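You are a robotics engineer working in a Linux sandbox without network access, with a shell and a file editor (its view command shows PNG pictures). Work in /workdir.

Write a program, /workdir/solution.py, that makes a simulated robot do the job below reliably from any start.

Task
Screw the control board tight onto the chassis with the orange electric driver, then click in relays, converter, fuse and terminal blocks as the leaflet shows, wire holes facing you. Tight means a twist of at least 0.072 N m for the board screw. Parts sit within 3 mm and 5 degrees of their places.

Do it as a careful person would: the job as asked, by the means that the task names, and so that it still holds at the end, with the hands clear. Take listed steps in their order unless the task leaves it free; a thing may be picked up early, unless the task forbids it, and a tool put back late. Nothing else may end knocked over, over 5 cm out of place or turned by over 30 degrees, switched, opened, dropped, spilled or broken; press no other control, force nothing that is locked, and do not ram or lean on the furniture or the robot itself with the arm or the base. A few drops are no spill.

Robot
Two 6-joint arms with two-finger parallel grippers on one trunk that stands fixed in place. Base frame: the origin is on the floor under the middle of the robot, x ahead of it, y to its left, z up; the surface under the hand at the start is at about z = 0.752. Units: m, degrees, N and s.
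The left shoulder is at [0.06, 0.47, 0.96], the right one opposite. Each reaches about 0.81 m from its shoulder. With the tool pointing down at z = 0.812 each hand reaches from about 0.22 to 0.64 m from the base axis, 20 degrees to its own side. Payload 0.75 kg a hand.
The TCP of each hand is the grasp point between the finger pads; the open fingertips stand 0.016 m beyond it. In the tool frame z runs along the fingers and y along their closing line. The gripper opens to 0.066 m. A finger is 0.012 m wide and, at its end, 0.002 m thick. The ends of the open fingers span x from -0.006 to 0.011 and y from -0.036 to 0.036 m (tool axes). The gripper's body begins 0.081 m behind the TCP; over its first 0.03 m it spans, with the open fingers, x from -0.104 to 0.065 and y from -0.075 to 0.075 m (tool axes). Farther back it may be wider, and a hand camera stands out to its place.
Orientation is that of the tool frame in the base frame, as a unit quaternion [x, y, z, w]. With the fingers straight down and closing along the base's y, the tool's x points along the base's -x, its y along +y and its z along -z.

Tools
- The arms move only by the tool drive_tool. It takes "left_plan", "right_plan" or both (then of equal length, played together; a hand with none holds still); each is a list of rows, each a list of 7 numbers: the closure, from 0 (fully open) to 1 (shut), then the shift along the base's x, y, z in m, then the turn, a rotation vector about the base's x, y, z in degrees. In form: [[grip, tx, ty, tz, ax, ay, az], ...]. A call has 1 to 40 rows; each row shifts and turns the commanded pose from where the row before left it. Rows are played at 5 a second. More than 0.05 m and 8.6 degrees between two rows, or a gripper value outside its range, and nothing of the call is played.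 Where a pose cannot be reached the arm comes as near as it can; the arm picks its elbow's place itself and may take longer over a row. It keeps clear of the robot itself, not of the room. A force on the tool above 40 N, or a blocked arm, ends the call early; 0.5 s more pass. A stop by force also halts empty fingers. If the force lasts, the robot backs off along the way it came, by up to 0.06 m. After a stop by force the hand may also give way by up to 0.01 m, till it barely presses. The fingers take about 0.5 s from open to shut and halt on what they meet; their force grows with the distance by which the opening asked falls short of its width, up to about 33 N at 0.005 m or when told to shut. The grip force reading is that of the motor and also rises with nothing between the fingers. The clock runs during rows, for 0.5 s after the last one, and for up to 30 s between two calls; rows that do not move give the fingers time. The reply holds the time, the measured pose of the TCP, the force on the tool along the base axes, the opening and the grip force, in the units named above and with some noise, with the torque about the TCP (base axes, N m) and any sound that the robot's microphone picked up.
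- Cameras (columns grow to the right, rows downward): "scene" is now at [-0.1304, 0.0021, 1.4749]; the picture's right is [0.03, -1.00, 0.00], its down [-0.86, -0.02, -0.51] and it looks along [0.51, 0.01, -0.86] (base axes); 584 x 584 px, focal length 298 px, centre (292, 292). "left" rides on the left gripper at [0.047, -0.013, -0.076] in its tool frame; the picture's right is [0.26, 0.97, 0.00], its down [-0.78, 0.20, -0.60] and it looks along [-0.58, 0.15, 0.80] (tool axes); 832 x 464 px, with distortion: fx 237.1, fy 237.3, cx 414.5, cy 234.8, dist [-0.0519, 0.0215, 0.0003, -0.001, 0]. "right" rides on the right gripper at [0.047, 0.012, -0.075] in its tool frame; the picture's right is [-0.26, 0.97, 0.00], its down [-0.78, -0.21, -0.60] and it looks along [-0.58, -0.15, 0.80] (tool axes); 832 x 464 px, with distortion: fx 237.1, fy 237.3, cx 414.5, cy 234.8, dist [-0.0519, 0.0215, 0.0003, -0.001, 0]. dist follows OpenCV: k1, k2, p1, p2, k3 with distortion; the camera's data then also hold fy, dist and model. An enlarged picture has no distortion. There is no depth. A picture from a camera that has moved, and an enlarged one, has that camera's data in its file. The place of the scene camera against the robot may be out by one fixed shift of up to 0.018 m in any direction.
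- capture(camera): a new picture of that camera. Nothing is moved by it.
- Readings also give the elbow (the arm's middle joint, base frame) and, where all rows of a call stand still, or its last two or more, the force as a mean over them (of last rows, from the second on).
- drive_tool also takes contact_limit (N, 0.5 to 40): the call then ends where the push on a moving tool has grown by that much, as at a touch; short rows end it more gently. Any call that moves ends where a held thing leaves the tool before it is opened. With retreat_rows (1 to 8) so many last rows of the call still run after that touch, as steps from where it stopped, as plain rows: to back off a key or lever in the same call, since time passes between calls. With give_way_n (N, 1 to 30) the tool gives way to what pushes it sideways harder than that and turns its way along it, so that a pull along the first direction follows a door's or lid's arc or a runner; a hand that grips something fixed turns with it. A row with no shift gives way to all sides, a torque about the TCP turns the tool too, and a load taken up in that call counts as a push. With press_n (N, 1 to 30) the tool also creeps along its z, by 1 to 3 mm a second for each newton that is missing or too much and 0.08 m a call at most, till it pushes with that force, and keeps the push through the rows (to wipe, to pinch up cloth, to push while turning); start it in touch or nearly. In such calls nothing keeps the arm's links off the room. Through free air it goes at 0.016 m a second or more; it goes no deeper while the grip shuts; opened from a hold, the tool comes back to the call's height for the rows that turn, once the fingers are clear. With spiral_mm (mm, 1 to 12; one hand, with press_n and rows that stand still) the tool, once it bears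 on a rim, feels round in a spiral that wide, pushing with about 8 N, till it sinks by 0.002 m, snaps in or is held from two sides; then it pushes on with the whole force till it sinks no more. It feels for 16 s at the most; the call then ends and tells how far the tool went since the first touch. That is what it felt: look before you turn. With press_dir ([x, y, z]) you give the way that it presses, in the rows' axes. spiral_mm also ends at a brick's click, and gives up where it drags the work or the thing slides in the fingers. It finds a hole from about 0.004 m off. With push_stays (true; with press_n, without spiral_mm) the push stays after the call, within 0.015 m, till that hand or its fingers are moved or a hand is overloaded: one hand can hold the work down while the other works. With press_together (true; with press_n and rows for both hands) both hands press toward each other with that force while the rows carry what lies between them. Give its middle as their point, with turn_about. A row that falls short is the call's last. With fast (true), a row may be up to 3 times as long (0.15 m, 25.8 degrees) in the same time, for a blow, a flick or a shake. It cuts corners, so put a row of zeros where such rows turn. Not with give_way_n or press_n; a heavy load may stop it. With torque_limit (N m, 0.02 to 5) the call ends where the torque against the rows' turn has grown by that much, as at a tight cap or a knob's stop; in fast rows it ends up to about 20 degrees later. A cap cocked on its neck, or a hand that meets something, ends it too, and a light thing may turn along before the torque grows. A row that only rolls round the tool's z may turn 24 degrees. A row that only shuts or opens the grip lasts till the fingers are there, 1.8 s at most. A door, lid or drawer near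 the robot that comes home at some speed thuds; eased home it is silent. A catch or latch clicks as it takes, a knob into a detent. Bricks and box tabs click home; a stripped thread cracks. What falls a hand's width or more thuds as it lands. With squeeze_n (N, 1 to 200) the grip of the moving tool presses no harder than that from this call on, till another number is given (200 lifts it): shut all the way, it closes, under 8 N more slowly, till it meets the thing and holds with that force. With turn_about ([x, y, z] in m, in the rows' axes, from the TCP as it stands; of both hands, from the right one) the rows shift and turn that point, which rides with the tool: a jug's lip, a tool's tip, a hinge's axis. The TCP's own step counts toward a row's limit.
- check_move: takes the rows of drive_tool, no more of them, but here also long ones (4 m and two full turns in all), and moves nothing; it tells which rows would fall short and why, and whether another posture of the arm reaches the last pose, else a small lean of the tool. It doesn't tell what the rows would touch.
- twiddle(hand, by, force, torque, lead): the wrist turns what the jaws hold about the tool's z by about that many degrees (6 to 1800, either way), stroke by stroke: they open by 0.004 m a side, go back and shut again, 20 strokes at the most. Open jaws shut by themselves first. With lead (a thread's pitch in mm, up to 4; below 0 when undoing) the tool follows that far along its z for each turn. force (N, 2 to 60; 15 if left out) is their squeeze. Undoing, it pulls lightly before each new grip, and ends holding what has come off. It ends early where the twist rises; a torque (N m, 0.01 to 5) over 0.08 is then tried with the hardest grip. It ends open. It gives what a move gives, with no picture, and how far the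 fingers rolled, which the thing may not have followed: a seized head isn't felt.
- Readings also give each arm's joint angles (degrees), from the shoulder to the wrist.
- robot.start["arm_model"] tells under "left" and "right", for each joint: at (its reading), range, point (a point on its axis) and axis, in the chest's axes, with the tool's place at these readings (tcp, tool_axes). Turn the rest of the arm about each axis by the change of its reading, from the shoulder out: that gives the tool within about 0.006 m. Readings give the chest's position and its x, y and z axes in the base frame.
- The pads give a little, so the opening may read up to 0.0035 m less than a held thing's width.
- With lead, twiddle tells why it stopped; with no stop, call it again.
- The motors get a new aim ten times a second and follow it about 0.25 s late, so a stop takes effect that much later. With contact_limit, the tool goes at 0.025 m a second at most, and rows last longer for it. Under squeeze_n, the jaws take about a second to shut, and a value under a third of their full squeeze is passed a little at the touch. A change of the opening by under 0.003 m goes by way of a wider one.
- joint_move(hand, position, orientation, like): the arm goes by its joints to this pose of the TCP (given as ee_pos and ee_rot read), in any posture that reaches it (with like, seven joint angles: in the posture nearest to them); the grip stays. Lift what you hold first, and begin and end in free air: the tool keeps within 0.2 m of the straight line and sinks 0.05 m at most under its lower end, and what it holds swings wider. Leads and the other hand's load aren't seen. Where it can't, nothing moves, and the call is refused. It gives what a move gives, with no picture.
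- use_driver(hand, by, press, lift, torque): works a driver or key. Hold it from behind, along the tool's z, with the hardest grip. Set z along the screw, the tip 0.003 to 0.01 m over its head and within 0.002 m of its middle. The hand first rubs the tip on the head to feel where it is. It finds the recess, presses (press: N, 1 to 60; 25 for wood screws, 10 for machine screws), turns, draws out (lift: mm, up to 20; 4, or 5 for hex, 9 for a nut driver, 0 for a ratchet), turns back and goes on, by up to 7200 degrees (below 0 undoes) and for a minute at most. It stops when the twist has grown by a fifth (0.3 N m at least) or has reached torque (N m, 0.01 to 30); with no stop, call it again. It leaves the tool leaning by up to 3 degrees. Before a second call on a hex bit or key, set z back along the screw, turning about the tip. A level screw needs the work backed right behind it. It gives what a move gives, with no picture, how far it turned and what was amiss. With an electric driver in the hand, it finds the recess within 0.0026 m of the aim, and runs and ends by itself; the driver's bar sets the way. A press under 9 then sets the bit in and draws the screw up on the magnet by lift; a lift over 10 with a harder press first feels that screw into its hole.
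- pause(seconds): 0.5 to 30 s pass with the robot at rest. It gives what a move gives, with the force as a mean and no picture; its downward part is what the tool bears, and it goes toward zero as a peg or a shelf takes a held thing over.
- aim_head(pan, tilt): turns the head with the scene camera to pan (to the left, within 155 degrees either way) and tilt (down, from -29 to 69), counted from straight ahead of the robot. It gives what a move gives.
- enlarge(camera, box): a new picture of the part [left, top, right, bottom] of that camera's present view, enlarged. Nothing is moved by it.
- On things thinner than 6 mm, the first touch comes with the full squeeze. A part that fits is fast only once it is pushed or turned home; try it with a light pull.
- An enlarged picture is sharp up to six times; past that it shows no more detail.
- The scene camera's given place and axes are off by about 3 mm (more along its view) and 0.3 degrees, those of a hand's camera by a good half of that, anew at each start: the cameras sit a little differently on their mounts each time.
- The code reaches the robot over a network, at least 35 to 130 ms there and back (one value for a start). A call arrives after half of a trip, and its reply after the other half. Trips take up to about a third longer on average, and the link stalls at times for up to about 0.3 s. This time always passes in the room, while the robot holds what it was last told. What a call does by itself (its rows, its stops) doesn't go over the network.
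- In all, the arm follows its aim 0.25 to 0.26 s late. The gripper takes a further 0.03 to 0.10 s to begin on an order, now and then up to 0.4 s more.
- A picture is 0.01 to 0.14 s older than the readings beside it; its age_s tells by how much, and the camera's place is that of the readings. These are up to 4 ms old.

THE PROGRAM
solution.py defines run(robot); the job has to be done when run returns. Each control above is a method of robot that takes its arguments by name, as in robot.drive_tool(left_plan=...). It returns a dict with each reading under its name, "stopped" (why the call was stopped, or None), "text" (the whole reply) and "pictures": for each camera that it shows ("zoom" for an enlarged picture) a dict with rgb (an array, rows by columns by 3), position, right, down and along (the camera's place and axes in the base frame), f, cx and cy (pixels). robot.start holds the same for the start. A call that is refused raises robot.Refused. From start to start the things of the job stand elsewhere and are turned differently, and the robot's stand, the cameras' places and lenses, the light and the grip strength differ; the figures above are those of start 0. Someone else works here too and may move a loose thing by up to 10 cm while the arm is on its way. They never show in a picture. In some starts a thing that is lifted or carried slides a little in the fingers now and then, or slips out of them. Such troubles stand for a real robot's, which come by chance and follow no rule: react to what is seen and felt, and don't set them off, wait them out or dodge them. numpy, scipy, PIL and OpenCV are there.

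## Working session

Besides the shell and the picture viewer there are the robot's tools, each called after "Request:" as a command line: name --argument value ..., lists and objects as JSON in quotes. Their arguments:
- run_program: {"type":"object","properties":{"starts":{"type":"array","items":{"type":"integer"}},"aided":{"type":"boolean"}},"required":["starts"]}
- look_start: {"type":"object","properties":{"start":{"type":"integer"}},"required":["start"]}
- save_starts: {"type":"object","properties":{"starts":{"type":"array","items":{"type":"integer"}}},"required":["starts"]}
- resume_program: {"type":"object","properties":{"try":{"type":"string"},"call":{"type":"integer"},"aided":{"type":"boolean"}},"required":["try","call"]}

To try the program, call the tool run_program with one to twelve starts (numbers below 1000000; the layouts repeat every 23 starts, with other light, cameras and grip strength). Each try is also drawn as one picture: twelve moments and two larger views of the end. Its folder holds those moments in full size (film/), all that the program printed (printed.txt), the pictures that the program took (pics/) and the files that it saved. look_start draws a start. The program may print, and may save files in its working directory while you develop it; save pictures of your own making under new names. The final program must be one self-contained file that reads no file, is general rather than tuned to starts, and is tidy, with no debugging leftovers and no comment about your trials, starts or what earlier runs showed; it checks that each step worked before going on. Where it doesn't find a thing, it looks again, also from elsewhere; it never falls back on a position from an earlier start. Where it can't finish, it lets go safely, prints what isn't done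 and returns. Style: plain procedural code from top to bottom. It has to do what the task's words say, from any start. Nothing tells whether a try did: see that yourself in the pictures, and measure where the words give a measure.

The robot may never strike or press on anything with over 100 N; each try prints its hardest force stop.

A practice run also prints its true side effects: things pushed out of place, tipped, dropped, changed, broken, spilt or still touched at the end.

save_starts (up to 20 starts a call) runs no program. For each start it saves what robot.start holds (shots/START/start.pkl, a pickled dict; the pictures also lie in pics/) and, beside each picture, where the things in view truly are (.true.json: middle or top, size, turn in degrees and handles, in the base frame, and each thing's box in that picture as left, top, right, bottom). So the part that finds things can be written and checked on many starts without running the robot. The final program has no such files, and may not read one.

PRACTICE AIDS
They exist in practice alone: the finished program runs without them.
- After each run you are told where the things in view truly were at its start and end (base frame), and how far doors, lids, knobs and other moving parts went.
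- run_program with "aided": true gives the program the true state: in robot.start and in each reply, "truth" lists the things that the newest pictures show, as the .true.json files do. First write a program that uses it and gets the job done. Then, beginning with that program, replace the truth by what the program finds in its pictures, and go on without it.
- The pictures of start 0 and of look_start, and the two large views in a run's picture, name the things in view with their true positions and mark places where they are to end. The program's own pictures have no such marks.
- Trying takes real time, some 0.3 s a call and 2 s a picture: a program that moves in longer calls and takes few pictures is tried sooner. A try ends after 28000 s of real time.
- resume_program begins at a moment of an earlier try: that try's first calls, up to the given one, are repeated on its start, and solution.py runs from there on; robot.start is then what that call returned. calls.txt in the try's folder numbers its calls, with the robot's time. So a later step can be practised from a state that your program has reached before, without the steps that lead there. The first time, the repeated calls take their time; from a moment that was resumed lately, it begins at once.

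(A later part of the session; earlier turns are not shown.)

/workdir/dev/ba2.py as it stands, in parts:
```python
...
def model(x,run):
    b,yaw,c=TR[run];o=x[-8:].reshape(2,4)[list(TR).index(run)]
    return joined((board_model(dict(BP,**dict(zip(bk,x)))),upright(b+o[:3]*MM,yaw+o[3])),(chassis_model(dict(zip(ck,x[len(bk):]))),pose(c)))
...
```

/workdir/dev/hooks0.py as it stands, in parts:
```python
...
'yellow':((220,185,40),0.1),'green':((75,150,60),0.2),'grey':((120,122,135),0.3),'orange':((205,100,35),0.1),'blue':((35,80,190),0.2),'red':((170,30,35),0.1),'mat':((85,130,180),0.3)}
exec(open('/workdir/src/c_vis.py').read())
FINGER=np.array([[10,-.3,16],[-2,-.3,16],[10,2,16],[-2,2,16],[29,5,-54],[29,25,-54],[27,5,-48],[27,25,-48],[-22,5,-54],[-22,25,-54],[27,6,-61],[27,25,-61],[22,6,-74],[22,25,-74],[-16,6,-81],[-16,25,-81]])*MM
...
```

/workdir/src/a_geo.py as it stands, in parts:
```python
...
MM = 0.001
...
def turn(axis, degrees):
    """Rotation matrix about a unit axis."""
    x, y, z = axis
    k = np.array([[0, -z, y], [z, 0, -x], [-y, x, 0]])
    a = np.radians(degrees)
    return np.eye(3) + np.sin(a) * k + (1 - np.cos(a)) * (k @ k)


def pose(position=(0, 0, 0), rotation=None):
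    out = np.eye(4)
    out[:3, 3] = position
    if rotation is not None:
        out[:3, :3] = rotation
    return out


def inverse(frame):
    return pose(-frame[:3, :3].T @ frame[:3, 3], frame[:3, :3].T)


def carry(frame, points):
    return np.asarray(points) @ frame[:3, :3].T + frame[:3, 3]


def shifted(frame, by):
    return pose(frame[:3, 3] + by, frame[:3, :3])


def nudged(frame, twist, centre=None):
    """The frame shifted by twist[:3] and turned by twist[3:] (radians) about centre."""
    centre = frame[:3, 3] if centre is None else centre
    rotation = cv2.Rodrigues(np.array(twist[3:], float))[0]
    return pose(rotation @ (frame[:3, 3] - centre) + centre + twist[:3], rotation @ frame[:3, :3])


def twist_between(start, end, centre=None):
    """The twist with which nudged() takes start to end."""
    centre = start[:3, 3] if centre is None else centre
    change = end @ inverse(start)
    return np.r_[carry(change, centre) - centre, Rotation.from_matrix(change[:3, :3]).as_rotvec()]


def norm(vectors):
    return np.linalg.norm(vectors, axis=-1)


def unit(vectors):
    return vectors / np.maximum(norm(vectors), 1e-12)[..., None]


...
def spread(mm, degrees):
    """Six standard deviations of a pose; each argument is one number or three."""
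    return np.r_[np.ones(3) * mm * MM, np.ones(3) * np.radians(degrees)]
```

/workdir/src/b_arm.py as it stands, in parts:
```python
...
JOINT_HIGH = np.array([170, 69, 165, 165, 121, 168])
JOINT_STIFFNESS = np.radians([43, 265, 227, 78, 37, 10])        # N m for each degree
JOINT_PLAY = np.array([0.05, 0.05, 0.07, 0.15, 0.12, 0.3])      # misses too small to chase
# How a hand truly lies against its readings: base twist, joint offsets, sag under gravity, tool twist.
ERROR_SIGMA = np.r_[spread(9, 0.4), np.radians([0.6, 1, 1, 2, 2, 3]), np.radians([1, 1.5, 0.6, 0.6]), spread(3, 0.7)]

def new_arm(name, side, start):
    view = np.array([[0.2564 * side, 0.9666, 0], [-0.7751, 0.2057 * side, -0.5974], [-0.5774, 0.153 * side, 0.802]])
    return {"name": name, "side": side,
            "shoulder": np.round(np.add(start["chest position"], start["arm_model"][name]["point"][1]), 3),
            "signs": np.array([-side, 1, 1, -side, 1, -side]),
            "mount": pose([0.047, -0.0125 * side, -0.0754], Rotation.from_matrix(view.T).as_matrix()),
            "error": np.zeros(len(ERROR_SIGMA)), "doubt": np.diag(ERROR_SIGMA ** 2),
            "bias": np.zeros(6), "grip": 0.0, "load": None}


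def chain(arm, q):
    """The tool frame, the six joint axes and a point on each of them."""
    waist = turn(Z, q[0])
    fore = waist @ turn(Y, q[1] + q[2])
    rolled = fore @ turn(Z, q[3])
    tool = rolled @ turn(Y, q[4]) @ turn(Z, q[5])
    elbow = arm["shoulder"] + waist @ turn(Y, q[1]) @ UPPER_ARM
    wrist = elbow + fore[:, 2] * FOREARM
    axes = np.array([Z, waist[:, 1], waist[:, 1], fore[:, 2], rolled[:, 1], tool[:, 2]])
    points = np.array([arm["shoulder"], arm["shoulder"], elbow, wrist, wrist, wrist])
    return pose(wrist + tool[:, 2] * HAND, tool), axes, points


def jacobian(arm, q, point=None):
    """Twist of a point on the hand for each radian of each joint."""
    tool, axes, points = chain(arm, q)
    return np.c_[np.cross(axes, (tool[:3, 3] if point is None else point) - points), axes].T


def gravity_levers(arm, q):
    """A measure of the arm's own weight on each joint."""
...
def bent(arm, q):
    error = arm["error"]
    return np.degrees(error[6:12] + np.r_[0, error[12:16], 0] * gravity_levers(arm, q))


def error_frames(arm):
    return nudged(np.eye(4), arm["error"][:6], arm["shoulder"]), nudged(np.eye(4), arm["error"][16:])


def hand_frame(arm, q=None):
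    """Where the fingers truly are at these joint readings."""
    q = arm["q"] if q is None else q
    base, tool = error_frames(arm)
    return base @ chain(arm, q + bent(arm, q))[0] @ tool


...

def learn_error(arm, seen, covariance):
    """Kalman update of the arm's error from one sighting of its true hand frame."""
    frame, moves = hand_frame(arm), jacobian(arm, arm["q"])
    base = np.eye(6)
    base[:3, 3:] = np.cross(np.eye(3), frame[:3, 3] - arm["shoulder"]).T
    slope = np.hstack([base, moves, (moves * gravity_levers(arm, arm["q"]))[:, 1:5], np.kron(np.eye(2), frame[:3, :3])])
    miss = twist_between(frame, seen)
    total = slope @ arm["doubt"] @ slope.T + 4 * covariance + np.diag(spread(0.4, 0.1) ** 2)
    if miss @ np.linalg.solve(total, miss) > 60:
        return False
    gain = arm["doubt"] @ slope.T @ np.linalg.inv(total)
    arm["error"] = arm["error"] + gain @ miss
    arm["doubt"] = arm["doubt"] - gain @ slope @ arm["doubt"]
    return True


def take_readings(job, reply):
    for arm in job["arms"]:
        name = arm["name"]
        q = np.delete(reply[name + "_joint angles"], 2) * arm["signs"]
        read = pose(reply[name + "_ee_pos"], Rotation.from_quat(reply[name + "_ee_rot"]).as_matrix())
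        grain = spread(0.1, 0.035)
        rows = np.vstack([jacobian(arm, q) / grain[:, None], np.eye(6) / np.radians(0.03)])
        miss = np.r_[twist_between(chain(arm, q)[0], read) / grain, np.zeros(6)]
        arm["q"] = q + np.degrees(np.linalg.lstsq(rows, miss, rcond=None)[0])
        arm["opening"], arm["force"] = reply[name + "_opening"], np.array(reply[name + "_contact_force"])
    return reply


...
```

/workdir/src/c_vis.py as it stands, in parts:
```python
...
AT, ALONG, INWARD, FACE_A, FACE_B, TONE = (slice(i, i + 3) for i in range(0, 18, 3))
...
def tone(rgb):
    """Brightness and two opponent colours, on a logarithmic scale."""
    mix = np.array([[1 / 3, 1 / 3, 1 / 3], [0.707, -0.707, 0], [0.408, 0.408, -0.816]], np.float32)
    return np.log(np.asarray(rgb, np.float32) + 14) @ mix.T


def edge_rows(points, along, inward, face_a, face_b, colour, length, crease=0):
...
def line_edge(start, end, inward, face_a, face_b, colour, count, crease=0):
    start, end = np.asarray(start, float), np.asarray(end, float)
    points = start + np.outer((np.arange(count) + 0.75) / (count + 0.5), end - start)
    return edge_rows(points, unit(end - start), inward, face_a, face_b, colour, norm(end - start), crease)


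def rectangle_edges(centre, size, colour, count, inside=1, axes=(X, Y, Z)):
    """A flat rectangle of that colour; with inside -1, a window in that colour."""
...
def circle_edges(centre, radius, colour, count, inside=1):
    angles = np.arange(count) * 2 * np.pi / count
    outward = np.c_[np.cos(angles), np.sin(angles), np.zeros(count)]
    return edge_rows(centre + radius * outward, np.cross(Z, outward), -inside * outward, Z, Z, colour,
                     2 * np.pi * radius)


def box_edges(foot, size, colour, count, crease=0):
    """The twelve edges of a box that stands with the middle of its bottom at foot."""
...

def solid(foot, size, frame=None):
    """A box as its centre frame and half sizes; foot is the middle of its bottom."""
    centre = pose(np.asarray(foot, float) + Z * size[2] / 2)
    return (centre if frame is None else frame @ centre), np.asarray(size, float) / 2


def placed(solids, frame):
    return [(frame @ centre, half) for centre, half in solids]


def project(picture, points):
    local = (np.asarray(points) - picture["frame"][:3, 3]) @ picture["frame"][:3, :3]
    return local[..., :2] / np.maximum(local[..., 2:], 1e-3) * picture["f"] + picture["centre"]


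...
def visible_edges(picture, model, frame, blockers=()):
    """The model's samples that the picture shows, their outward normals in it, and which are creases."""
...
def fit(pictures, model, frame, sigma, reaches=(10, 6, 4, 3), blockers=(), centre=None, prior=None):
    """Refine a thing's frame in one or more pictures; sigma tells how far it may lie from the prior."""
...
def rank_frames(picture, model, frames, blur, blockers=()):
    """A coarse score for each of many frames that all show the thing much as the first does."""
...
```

View /workdir/view/a.png

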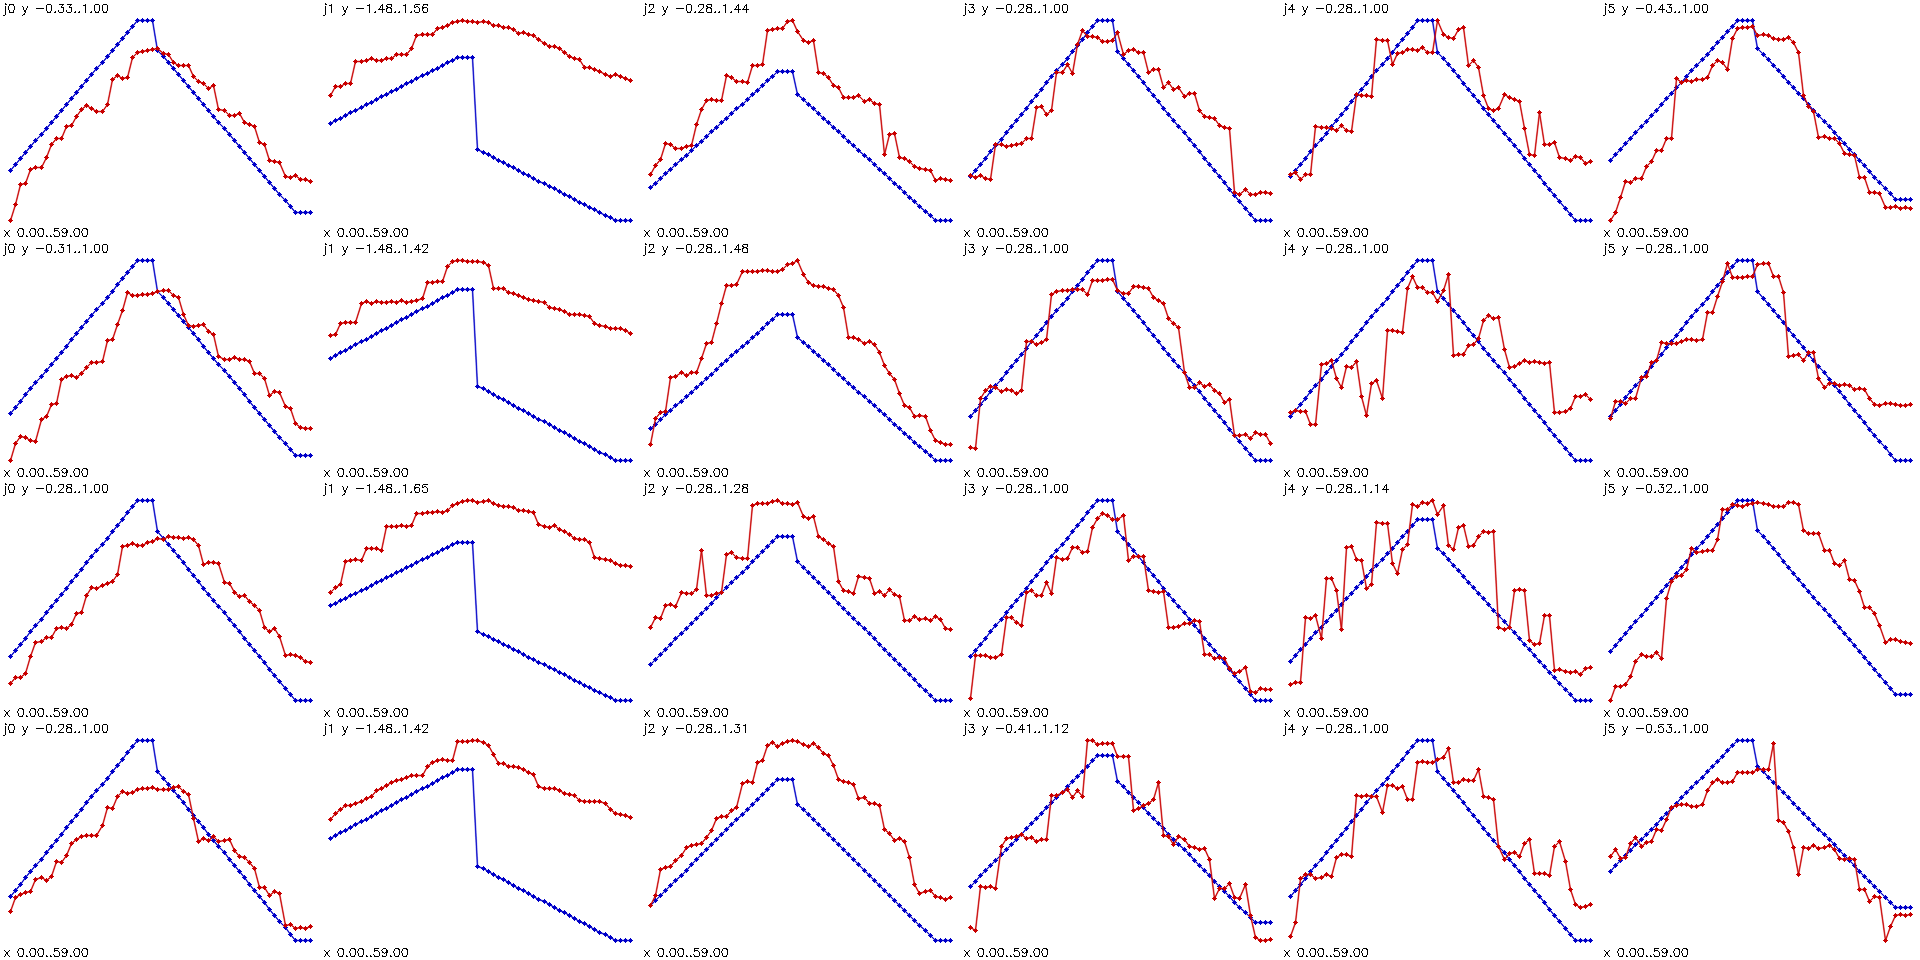

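```bash
cd /workdir && python3 - <<'E'
import re
s=open('src/b_arm.py').read()
s=s.replace("JOINT_STIFFNESS = np.radians([43, 265, 227, 78, 37, 10])        # N m for each degree\nJOINT_PLAY = np.array([0.05, 0.05, 0.07, 0.15, 0.12, 0.3])      # misses too small to chase\n",
"JOINT_STIFFNESS = np.radians([60, 300, 230, 80, 120, 20])       # N m for each degree\n")
a=s.index("def new_arm");b=s.index("def chain")
s=s[:a]+'''def new_arm(name, side, start):
    return {"name": name, "side": side, "signs": np.array([-side, 1, 1, -side, 1, -side]),
            "shoulder": np.round(np.add(start["chest position"], start["arm_model"][name]["point"][1]), 3),
            "error": np.zeros(len(ERROR_SIGMA)), "doubt": np.diag(ERROR_SIGMA ** 2), "rest": np.eye(4),
            "bias": np.zeros(6), "grip": 0.0, "load": None}


'''+s[b:]
s=s.replace('''    return nudged(np.eye(4), arm["error"][:6], arm["shoulder"]), nudged(np.eye(4), arm["error"][16:])''',
'''    error = arm["error"]
    return nudged(np.eye(4), error[:6], arm["shoulder"]), nudged(np.eye(4), error[16:]) @ arm["rest"]''')
s=s.replace('''    frame, moves = hand_frame(arm), jacobian(arm, arm["q"])
''','''    frame, moves = hand_frame(arm) @ inverse(arm["rest"]), jacobian(arm, arm["q"])
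''')
s=s.replace('''    arm["doubt"] = arm["doubt"] - gain @ slope @ arm["doubt"]
''','''    arm["doubt"] = arm["doubt"] - gain @ slope @ arm["doubt"]
    rest = scatter @ np.linalg.solve(total, miss)
    arm["rest"] = inverse(frame) @ nudged(frame, rest)
''')
s=s.replace('''    total = slope @ arm["doubt"] @ slope.T + 4 * covariance + np.diag(spread(0.4, 0.1) ** 2)
''','''    scatter = np.diag(spread(0.5, 0.15) ** 2)
    total = slope @ arm["doubt"] @ slope.T + 4 * covariance + scatter
''')
a=s.index("def take_readings");b=s.index("def lag")
s=s[:a]+'''def sharpen_joints(arm, q, tool):
    """Joint readings and the tool's reading are both rounded; together they tell more."""
    grain = spread(0.1, 0.035)
    rows = np.vstack([jacobian(arm, q) / grain[:, None], np.eye(6) / np.radians(0.05)])
    miss = np.r_[twist_between(chain(arm, q)[0], tool) / grain, np.zeros(6)]
    return q + np.degrees(np.linalg.lstsq(rows, miss, rcond=None)[0])


def take_readings(job, reply):
    for arm in job["arms"]:
        name = arm["name"]
        tool = pose(reply[name + "_ee_pos"], Rotation.from_quat(reply[name + "_ee_rot"]).as_matrix())
        arm["q"] = sharpen_joints(arm, np.delete(reply[name + "_joint angles"], 2) * arm["signs"], tool)
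        arm["opening"], arm["force"] = reply[name + "_opening"], np.array(reply[name + "_contact_force"])
    return reply


'''+s[b:]
open('src/b_arm.py','w').write(s)

s=open('src/c_vis.py').read()
a=s.index("def solid(")
s=s[:a]+'''def turned_edges(profile, colour, count, flat=0.0, sides=24):
    """The outline of a body turned from (radius, height) pairs; flat draws it out to a rounded square."""
    angles = (np.arange(2 * sides) + 1) * np.pi / sides
    around = np.c_[np.cos(angles), np.sin(angles), 0 * angles]
    outward, before, after = around[::2], np.roll(around[1::2], 1, 0), around[1::2]
    profile = np.asarray(profile) * MM
    slopes = unit(np.diff(profile, axis=0))
    rings = [np.sign(outward) * flat + outward * r + Z * z for r, z in profile]
    rows = []
    for i, (dr, dz) in enumerate(slopes):
        normal = outward * dz - Z * dr
        length = norm(profile[i + 1] - profile[i])
        steps = round(count * length / np.ptp(profile[:, 1])) if abs(dz) > 0.1 else 0
        for share in (np.arange(steps) + 0.5) / max(steps, 1):
            rows.append(edge_rows(rings[i] * (1 - share) + rings[i + 1] * share, outward * dr + Z * dz, -normal,
                                  before * dz - Z * dr, after * dz - Z * dr, colour, sides * length / steps))
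        if i:
            below = outward * slopes[i - 1, 1] - Z * slopes[i - 1, 0]
            rows.append(edge_rows(rings[i], np.cross(Z, outward), -normal - below, normal, below, colour,
                                  2 * np.pi * profile[i, 0]))
            for way in (X, Y, -X, -Y) if flat else ():
                a, b = way * dz - Z * dr, way * slopes[i - 1, 1] - Z * slopes[i - 1, 0]
                middle, half = way * (flat + profile[i, 0]) + Z * profile[i, 1], np.cross(Z, way) * flat
                rows.append(line_edge(middle - half, middle + half, -a - b, a, b, colour, count // 3))
    return np.vstack(rows)


def moved_edges(edges, frame):
    edges = edges.copy()
    edges[:, AT] = carry(frame, edges[:, AT])
    for columns in (ALONG, INWARD, FACE_A, FACE_B):
        edges[:, columns] = edges[:, columns] @ frame[:3, :3].T
    return edges


'''+s[a:]
s+='''

def search(pictures, model, frame, sigma, blockers=(), centre=None, tries=3):
    """Like fit, for a thing that may lie many pixels from where it is expected."""
    centre = frame[:3, 3] if centre is None else centre
    twists = np.vstack([np.zeros(6), np.random.default_rng(0).normal(size=(3000, 6)) * sigma * 1.2])
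    frames = np.tile(np.eye(4), (len(twists), 1, 1))
    frames[:, :3, :3] = Rotation.from_rotvec(twists[:, 3:]).as_matrix()
    frames[:, :3, 3] = centre + twists[:, :3]
    frames = frames @ shifted(frame, -centre)
    scores, widest = np.zeros(len(frames)), 2
    for picture in pictures:
        shown = model["edges"][visible_edges(picture, model, frame, blockers)[0][::5], AT]
        if len(shown):
            pixels = np.array([project(picture, carry(other, shown)) for other in frames[:20]])
            blur = int(np.clip(np.median(norm(pixels - pixels[0])) / 3.5, 2, 9))
            scores += rank_frames(picture, model, frames, blur, blockers)
            widest = max(widest, blur)
    reaches = (2 * widest + 2, widest + 4, widest + 2, 4, 3)
    fits = [fit(pictures, model, frames[i], sigma, reaches, blockers, centre, frame)
            for i in np.argsort(-scores)[:tries]]
    return max(fits, key=lambda found: found["hits"])
'''
open('src/c_vis.py','w').write(s)
E
cat > src/d_models.py <<'E'


# ------------------------------------------------------------------ what the things look like (sizes in mm)

# Colour under even light, and how much its brightness counts beside its hue.
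COLOURS = {"mat": ((85, 130, 180), 0.3), "board": ((25, 140, 65), 0.15), "white": ((235, 235, 240), 0.7),
           "black": ((25, 25, 28), 0.5), "teal": ((70, 120, 115), 0.3), "steel": ((110, 120, 145), 0.3),
           "yellow": ((220, 185, 40), 0.1), "green": ((75, 150, 60), 0.2), "grey": ((120, 122, 135), 0.3),
           "orange": ((205, 100, 35), 0.1), "blue": ((35, 80, 190), 0.2), "red": ((170, 30, 35), 0.1),
           "metal": ((150, 148, 150), 0.1), "tray": ((60, 60, 68), 0.3)}

# Parts as they sit on the board: x away from the robot, y to its left.
PARTS = {"blue relay": ("blue", (28, 21, 35)), "yellow relay": ("yellow", (28, 21, 35)),
         "converter": ("white", (25, 40, 18)), "fuse": ("red", (12, 28, 26)),
         "green terminal block": ("green", (14, 40, 22)), "grey terminal block": ("grey", (14, 26, 22)),
         "orange terminal block": ("orange", (14, 20, 22))}
# The leaflet's plan, in its order.
SOCKETS = [("blue relay", 48, 56), ("yellow relay", 48, 19), ("yellow relay", 48, -19), ("blue relay", 48, -56),
           ("converter", -2, 58), ("fuse", -2, -55), ("green terminal block", -57, 48),
           ("grey terminal block", -57, -6), ("orange terminal block", -57, -52)]
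SCREW_HOLES = [(63, -100), (-63, -100), (-63, 100), (63, 100)]
PINS = [(18, -100), (18, 100)]


def mm(*numbers):
    return np.array(numbers, float) * MM


def board_model():
    edges, solids = [rectangle_edges(0 * Z, mm(150, 220), "board", 40)], [solid(mm(0, 0, -1.6), mm(150, 220, 1.6))]
    for x, y in SCREW_HOLES + PINS:
        edges += [circle_edges(mm(x, y, 0), 4.8 * MM, "white", 16), circle_edges(mm(x, y, 0), 3 * MM, "white", 10, -1)]
    for kind, x, y in SOCKETS:
        colour, size = PARTS[kind]
        size = mm(size[0] + 4, size[1] + 4, 9.4 if "terminal" in kind else 10.5)
        edges.append(box_edges(mm(x, y, 0), size, colour if "terminal" in kind else "black", (6, 6, 1)))
        solids.append(solid(mm(x, y, 0), size))
    edges.append(rectangle_edges(mm(-2, 0, 28), mm(9.4, 34.6), "yellow", 6))
    solids += [solid(mm(-2, 0, 0), mm(9.4, 34.6, 28)), solid(mm(-2, 0, 0), mm(26, 24, 22))]
    return {"edges": np.vstack(edges), "solids": solids}


def chassis_model():
    edges = [box_edges(mm(0, 0, -12), mm(228, 307, 12), "black", (30, 30, 0)),
             rectangle_edges(0 * Z, mm(220.6, 300.4), "teal", 30),
             box_edges(0 * Z, mm(170, 250, 11.8), "steel", (30, 30, 0))]
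    solids = [solid(mm(0, 0, -12), mm(228, 307, 12))]
    for a in (1, -1):
        solids += [solid(mm(a * 83.8, 0, 0), mm(2.4, 250, 11.8)), solid(mm(0, a * 123.8, 0), mm(170, 2.4, 11.8))]
        for b in (1, -1):
            for foot, size in ((mm(a * 91.9, b * 90, 0), mm(11.3, 23.4, 6.6)),
                               (mm(a * 60, b * 131.8, 0), mm(23.4, 11.3, 6.6))):
                edges.append(box_edges(foot, size, "white", (4, 4, 0)))
    edges += [circle_edges(mm(x, y, 18.5), 2.16 * MM, "black", 12) for x, y in SCREW_HOLES]
    solids += [solid(mm(x, y, 0), mm(9, 9, 18.3)) for x, y in SCREW_HOLES]
    solids += [solid(mm(x, y, 0), mm(6, 6, 27)) for x, y in PINS]
    return {"edges": np.vstack(edges), "solids": solids}


def box_model(colour, size):
    return {"edges": box_edges(0 * Z, mm(*size), colour, 10, 1), "solids": [solid(0 * Z, mm(*size))]}


def finger_outline(opening, back):
    """The four long edges of both fingers, at these distances from the tips: [finger, edge, distance, xyz]."""
    tips = np.array([[-1.4, -0.1, 15.7], [8.2, -0.1, 15.7], [-1.4, 2.8, 15.7], [8.2, 2.8, 15.7]]) * MM
    slopes = np.array([[-0.348, 0.095, -1], [0.28, 0.095, -1], [-0.3, 0.403, -1], [0.213, 0.403, -1]])
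    finger = tips[:, None] + slopes[:, None] * np.asarray(back)[:, None] + Y * opening / 2
    return np.array([finger, finger * [1, -1, 1]])


def finger_model(opening):
    edges = []
    for finger in finger_outline(opening, mm(0, 32)):
        edges += [line_edge(*finger[0], X, -Z, -Z, "black", 16), line_edge(*finger[3], -X, -Z, -Z, "black", 16),
                  line_edge(finger[0, 0] + X * MM, finger[1, 0] - X * MM, -Z, -Z, -Z, "black", 6)]
    return {"edges": np.vstack(edges)}


MODELS = {"board": board_model(), "chassis": chassis_model(),
          **{kind: box_model(*PARTS[kind]) for kind in PARTS}}
E
cat > src/e_look.py <<'E'


# ------------------------------------------------------------------ taking pictures

def given_frame(shot):
    axes = np.c_[shot["right"], shot["down"], shot["along"]]
    return pose(shot["position"], Rotation.from_matrix(axes).as_matrix())


def as_picture(shot, frame, gains=1.0):
    free = np.zeros(shot["rgb"].shape[:2], np.uint8)
    free[4:-4, 4:-4] = 255
    return {"rgb": (shot["rgb"] * gains).astype(np.float32), "free": free, "frame": frame, "f": shot["f"],
            "centre": np.array([shot["cx"], shot["cy"]]) - 0.5}


def colour_distance(tones, colour):
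    return norm((tones - tone(COLOURS[colour][0])) * np.float32([COLOURS[colour][1], 1, 1]))


def mat_gains(rgb):
    """The factors that give the bench's mat its proper colour, or None where too little of it shows."""
    pixels = rgb[::4, ::4].reshape(-1, 3).astype(np.float32)
    gains = np.ones(3)
    for limit in (0.3, 0.15):
        mat = colour_distance(tone(pixels * gains), "mat") < limit
        if mat.mean() < 0.04:
            return None
        gains = COLOURS["mat"][0] / np.median(pixels[mat], 0)
    return gains


def zoom_box(view, points, focal):
    """The part of a camera's view that holds the points and is enlarged to this focal length at most."""
    whole = np.array(view["free"].shape[::-1])
    pixels = np.clip(project(view, points), 0, whole)
    size = whole * np.clip((np.ptp(pixels, axis=0) / whole).max(), max(view["f"] / focal, 1 / 6), 1)
    corner = np.clip((pixels.min(0) + pixels.max(0) - size) / 2, 0, whole - size)
    return np.r_[corner, corner + size].round(2).tolist()


def around(points, reach):
    """Points that lie this far from the given ones, to all six sides."""
    return (np.reshape(points, (-1, 1, 3)) + np.vstack([np.eye(3), -np.eye(3)]) * reach).reshape(-1, 3)


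def scene_picture(job, points):
    view = job["scene"]
    shot = job["robot"].enlarge(camera="scene", box=zoom_box(view, points, 1800))["pictures"]["zoom"]
    return as_picture(shot, view["frame"], job["gains"])


def hand_picture(job, arm, points=None, focal=700):
    """A picture from a hand's camera, the whole view or the part round the points, with the fingers masked."""
    view = dict(arm["view"], frame=hand_frame(arm) @ arm["mount"])
    box = [0, 0, *view["free"].shape[::-1]] if points is None else zoom_box(view, points, focal)
    shot = job["robot"].enlarge(camera=arm["name"], box=box)["pictures"]["zoom"]
    arm["q"] = sharpen_joints(arm, arm["q"], given_frame(shot) @ inverse(arm["given mount"]))
    if arm["gains"] is None:
        arm["gains"] = mat_gains(shot["rgb"])
    picture = as_picture(shot, hand_frame(arm) @ arm["mount"], 1.0 if arm["gains"] is None else arm["gains"])
    picture["whole"] = picture["free"].copy()
    for finger in finger_outline(arm["opening"], mm(0, 75)):
        pixels = project(picture, carry(hand_frame(arm), around(finger, 1.2 * MM)))
        cv2.fillConvexPoly(picture["free"], cv2.convexHull(np.clip(pixels, -2e4, 2e4).astype(np.int32)), 0)
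    return picture


def standing(job, but=()):
    """The things whose places are known and that no hand holds."""
    out = [*but, *(arm["load"] for arm in job["arms"])]
    return [thing for thing in job["things"] if thing["frame"] is not None and not any(thing is o for o in out)]


def solids_of(things):
    return [box for thing in things for box in placed(thing["model"]["solids"], thing["frame"])]


def load_solids(arm, q=None):
    return placed(arm["load"]["model"]["solids"], hand_frame(arm, q) @ arm["hold"]) if arm["load"] else []


def gripper_solids(arm):
    """Camera, rail, bracket and motor in the tool frame."""
    return [solid(mm(52, -12.5 * arm["side"], -98), mm(28, 30, 33)), solid(mm(2, 0, -125), mm(64, 150, 44)),
            solid(mm(-66, 0, -135), mm(76, 50, 52)), solid(mm(0, 0, -215), mm(80, 80, 90))]


def finger_solids(opening):
    solids = []
    for near, far in ((0, 10), (10, 24), (24, 45), (45, 70)):
        for finger in finger_outline(opening, mm(near, far)).reshape(2, -1, 3):
            low, high = finger.min(0) - Z * 0.027 * (far == 70), finger.max(0)
            solids.append((pose((low + high) / 2), (high - low) / 2))
    return solids


def link_solids(arm, q):
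    points = chain(arm, q)[2]
    solids = []
    for start, end in ((points[1], points[2]), (points[2], points[3])):
        along, across = unit(end - start), turn(Z, q[0])[:, 1]
        solids.append((pose((start + end) / 2, np.c_[np.cross(across, along), across, along]), mm(40, 45, 175)))
    return solids


def arm_solids(arm, q=None):
    q = arm["q"] if q is None else q
    return placed(gripper_solids(arm) + finger_solids(arm["opening"]), hand_frame(arm, q)) + link_solids(arm, q)


def other_arm(job, arm):
    return job["arms"][arm is job["arms"][0]]


def hand_doubt(arm):
    """Standard deviations of the hand's true frame."""
    slope = error_slope(arm)
    return np.sqrt(np.diag(slope @ arm["doubt"] @ slope.T) + spread(0.7, 0.2) ** 2)


def sight(job, arm, landmarks=None):
    """Learn where the hand truly is from the known things in its camera; gives the picture and whether that worked."""
    picture, hand = hand_picture(job, arm), hand_frame(arm)
    things = standing(job)
    marks = [thing for thing in landmarks or things if "edges" in thing["model"] and thing["kind"] != "screw"]
    world = {"edges": np.vstack([moved_edges(thing["model"]["edges"], thing["frame"]) for thing in marks])}
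    other = other_arm(job, arm)
    blockers = solids_of(things) + load_solids(arm) + load_solids(other) + arm_solids(other)
    doubt = hand_doubt(arm)
    if doubt[3:].max() > np.radians(0.5):
        start = search([picture], world, np.eye(4), doubt, blockers, hand[:3, 3], 5)["frame"]
    else:
        start = fit([picture], world, np.eye(4), doubt, (8, 5), blockers, hand[:3, 3])["frame"]
    found = fit([picture], world, start, spread(10, 3), (4, 3), blockers, hand[:3, 3])
    good = found["hits"] > 60 and found["share"] > 0.5
    good = good and learn_error(arm, inverse(found["frame"]) @ hand, found["covariance"])
    picture["frame"] = hand_frame(arm) @ arm["mount"]
    note("sight", arm["name"], found["hits"], found["share"], good, twist_between(hand, hand_frame(arm)) / spread(1, 1))  # DEV
    sketch(job, picture, world, np.eye(4), blockers)  # DEV
    return picture, good


def learn_mount(arm, pictures):
    """Find where the camera truly sits on the hand from the fingers in its pictures."""
    views = [dict(picture, frame=arm["given mount"], free=picture["whole"]) for picture in pictures]
    found = fit(views, finger_model(arm["opening"]), np.eye(4), spread(1.5, 0.12), (14, 10, 8, 6, 4, 3))
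    note("mount", arm["name"], found["hits"], found["share"], twist_between(np.eye(4), found["frame"]) / spread(1, 1))  # DEV
    if found["share"] > 0.4:
        arm["mount"] = inverse(found["frame"]) @ arm["given mount"]
    return found["share"] > 0.4
E
python3 - <<'E'
s=open('/workdir/src/b_arm.py').read()
a=s.index("def learn_error");b=s.index("    miss = twist_between(frame, seen)")
s=s[:a]+'''def error_slope(arm):
    """The hand's twist for a change of each number of the arm's error."""
    frame, moves = hand_frame(arm), jacobian(arm, arm["q"])
    base = np.eye(6)
    base[:3, 3:] = np.cross(np.eye(3), frame[:3, 3] - arm["shoulder"]).T
    return np.hstack([base, moves, (moves * gravity_levers(arm, arm["q"]))[:, 1:5], np.kron(np.eye(2), frame[:3, :3])])


def learn_error(arm, seen, covariance):
    """Kalman update of the arm's error from one sighting of its true hand frame."""
    frame, slope = hand_frame(arm) @ inverse(arm["rest"]), error_slope(arm)
'''+s[b:]
open('/workdir/src/b_arm.py','w').write(s)
E
```

```text
(no output)
```

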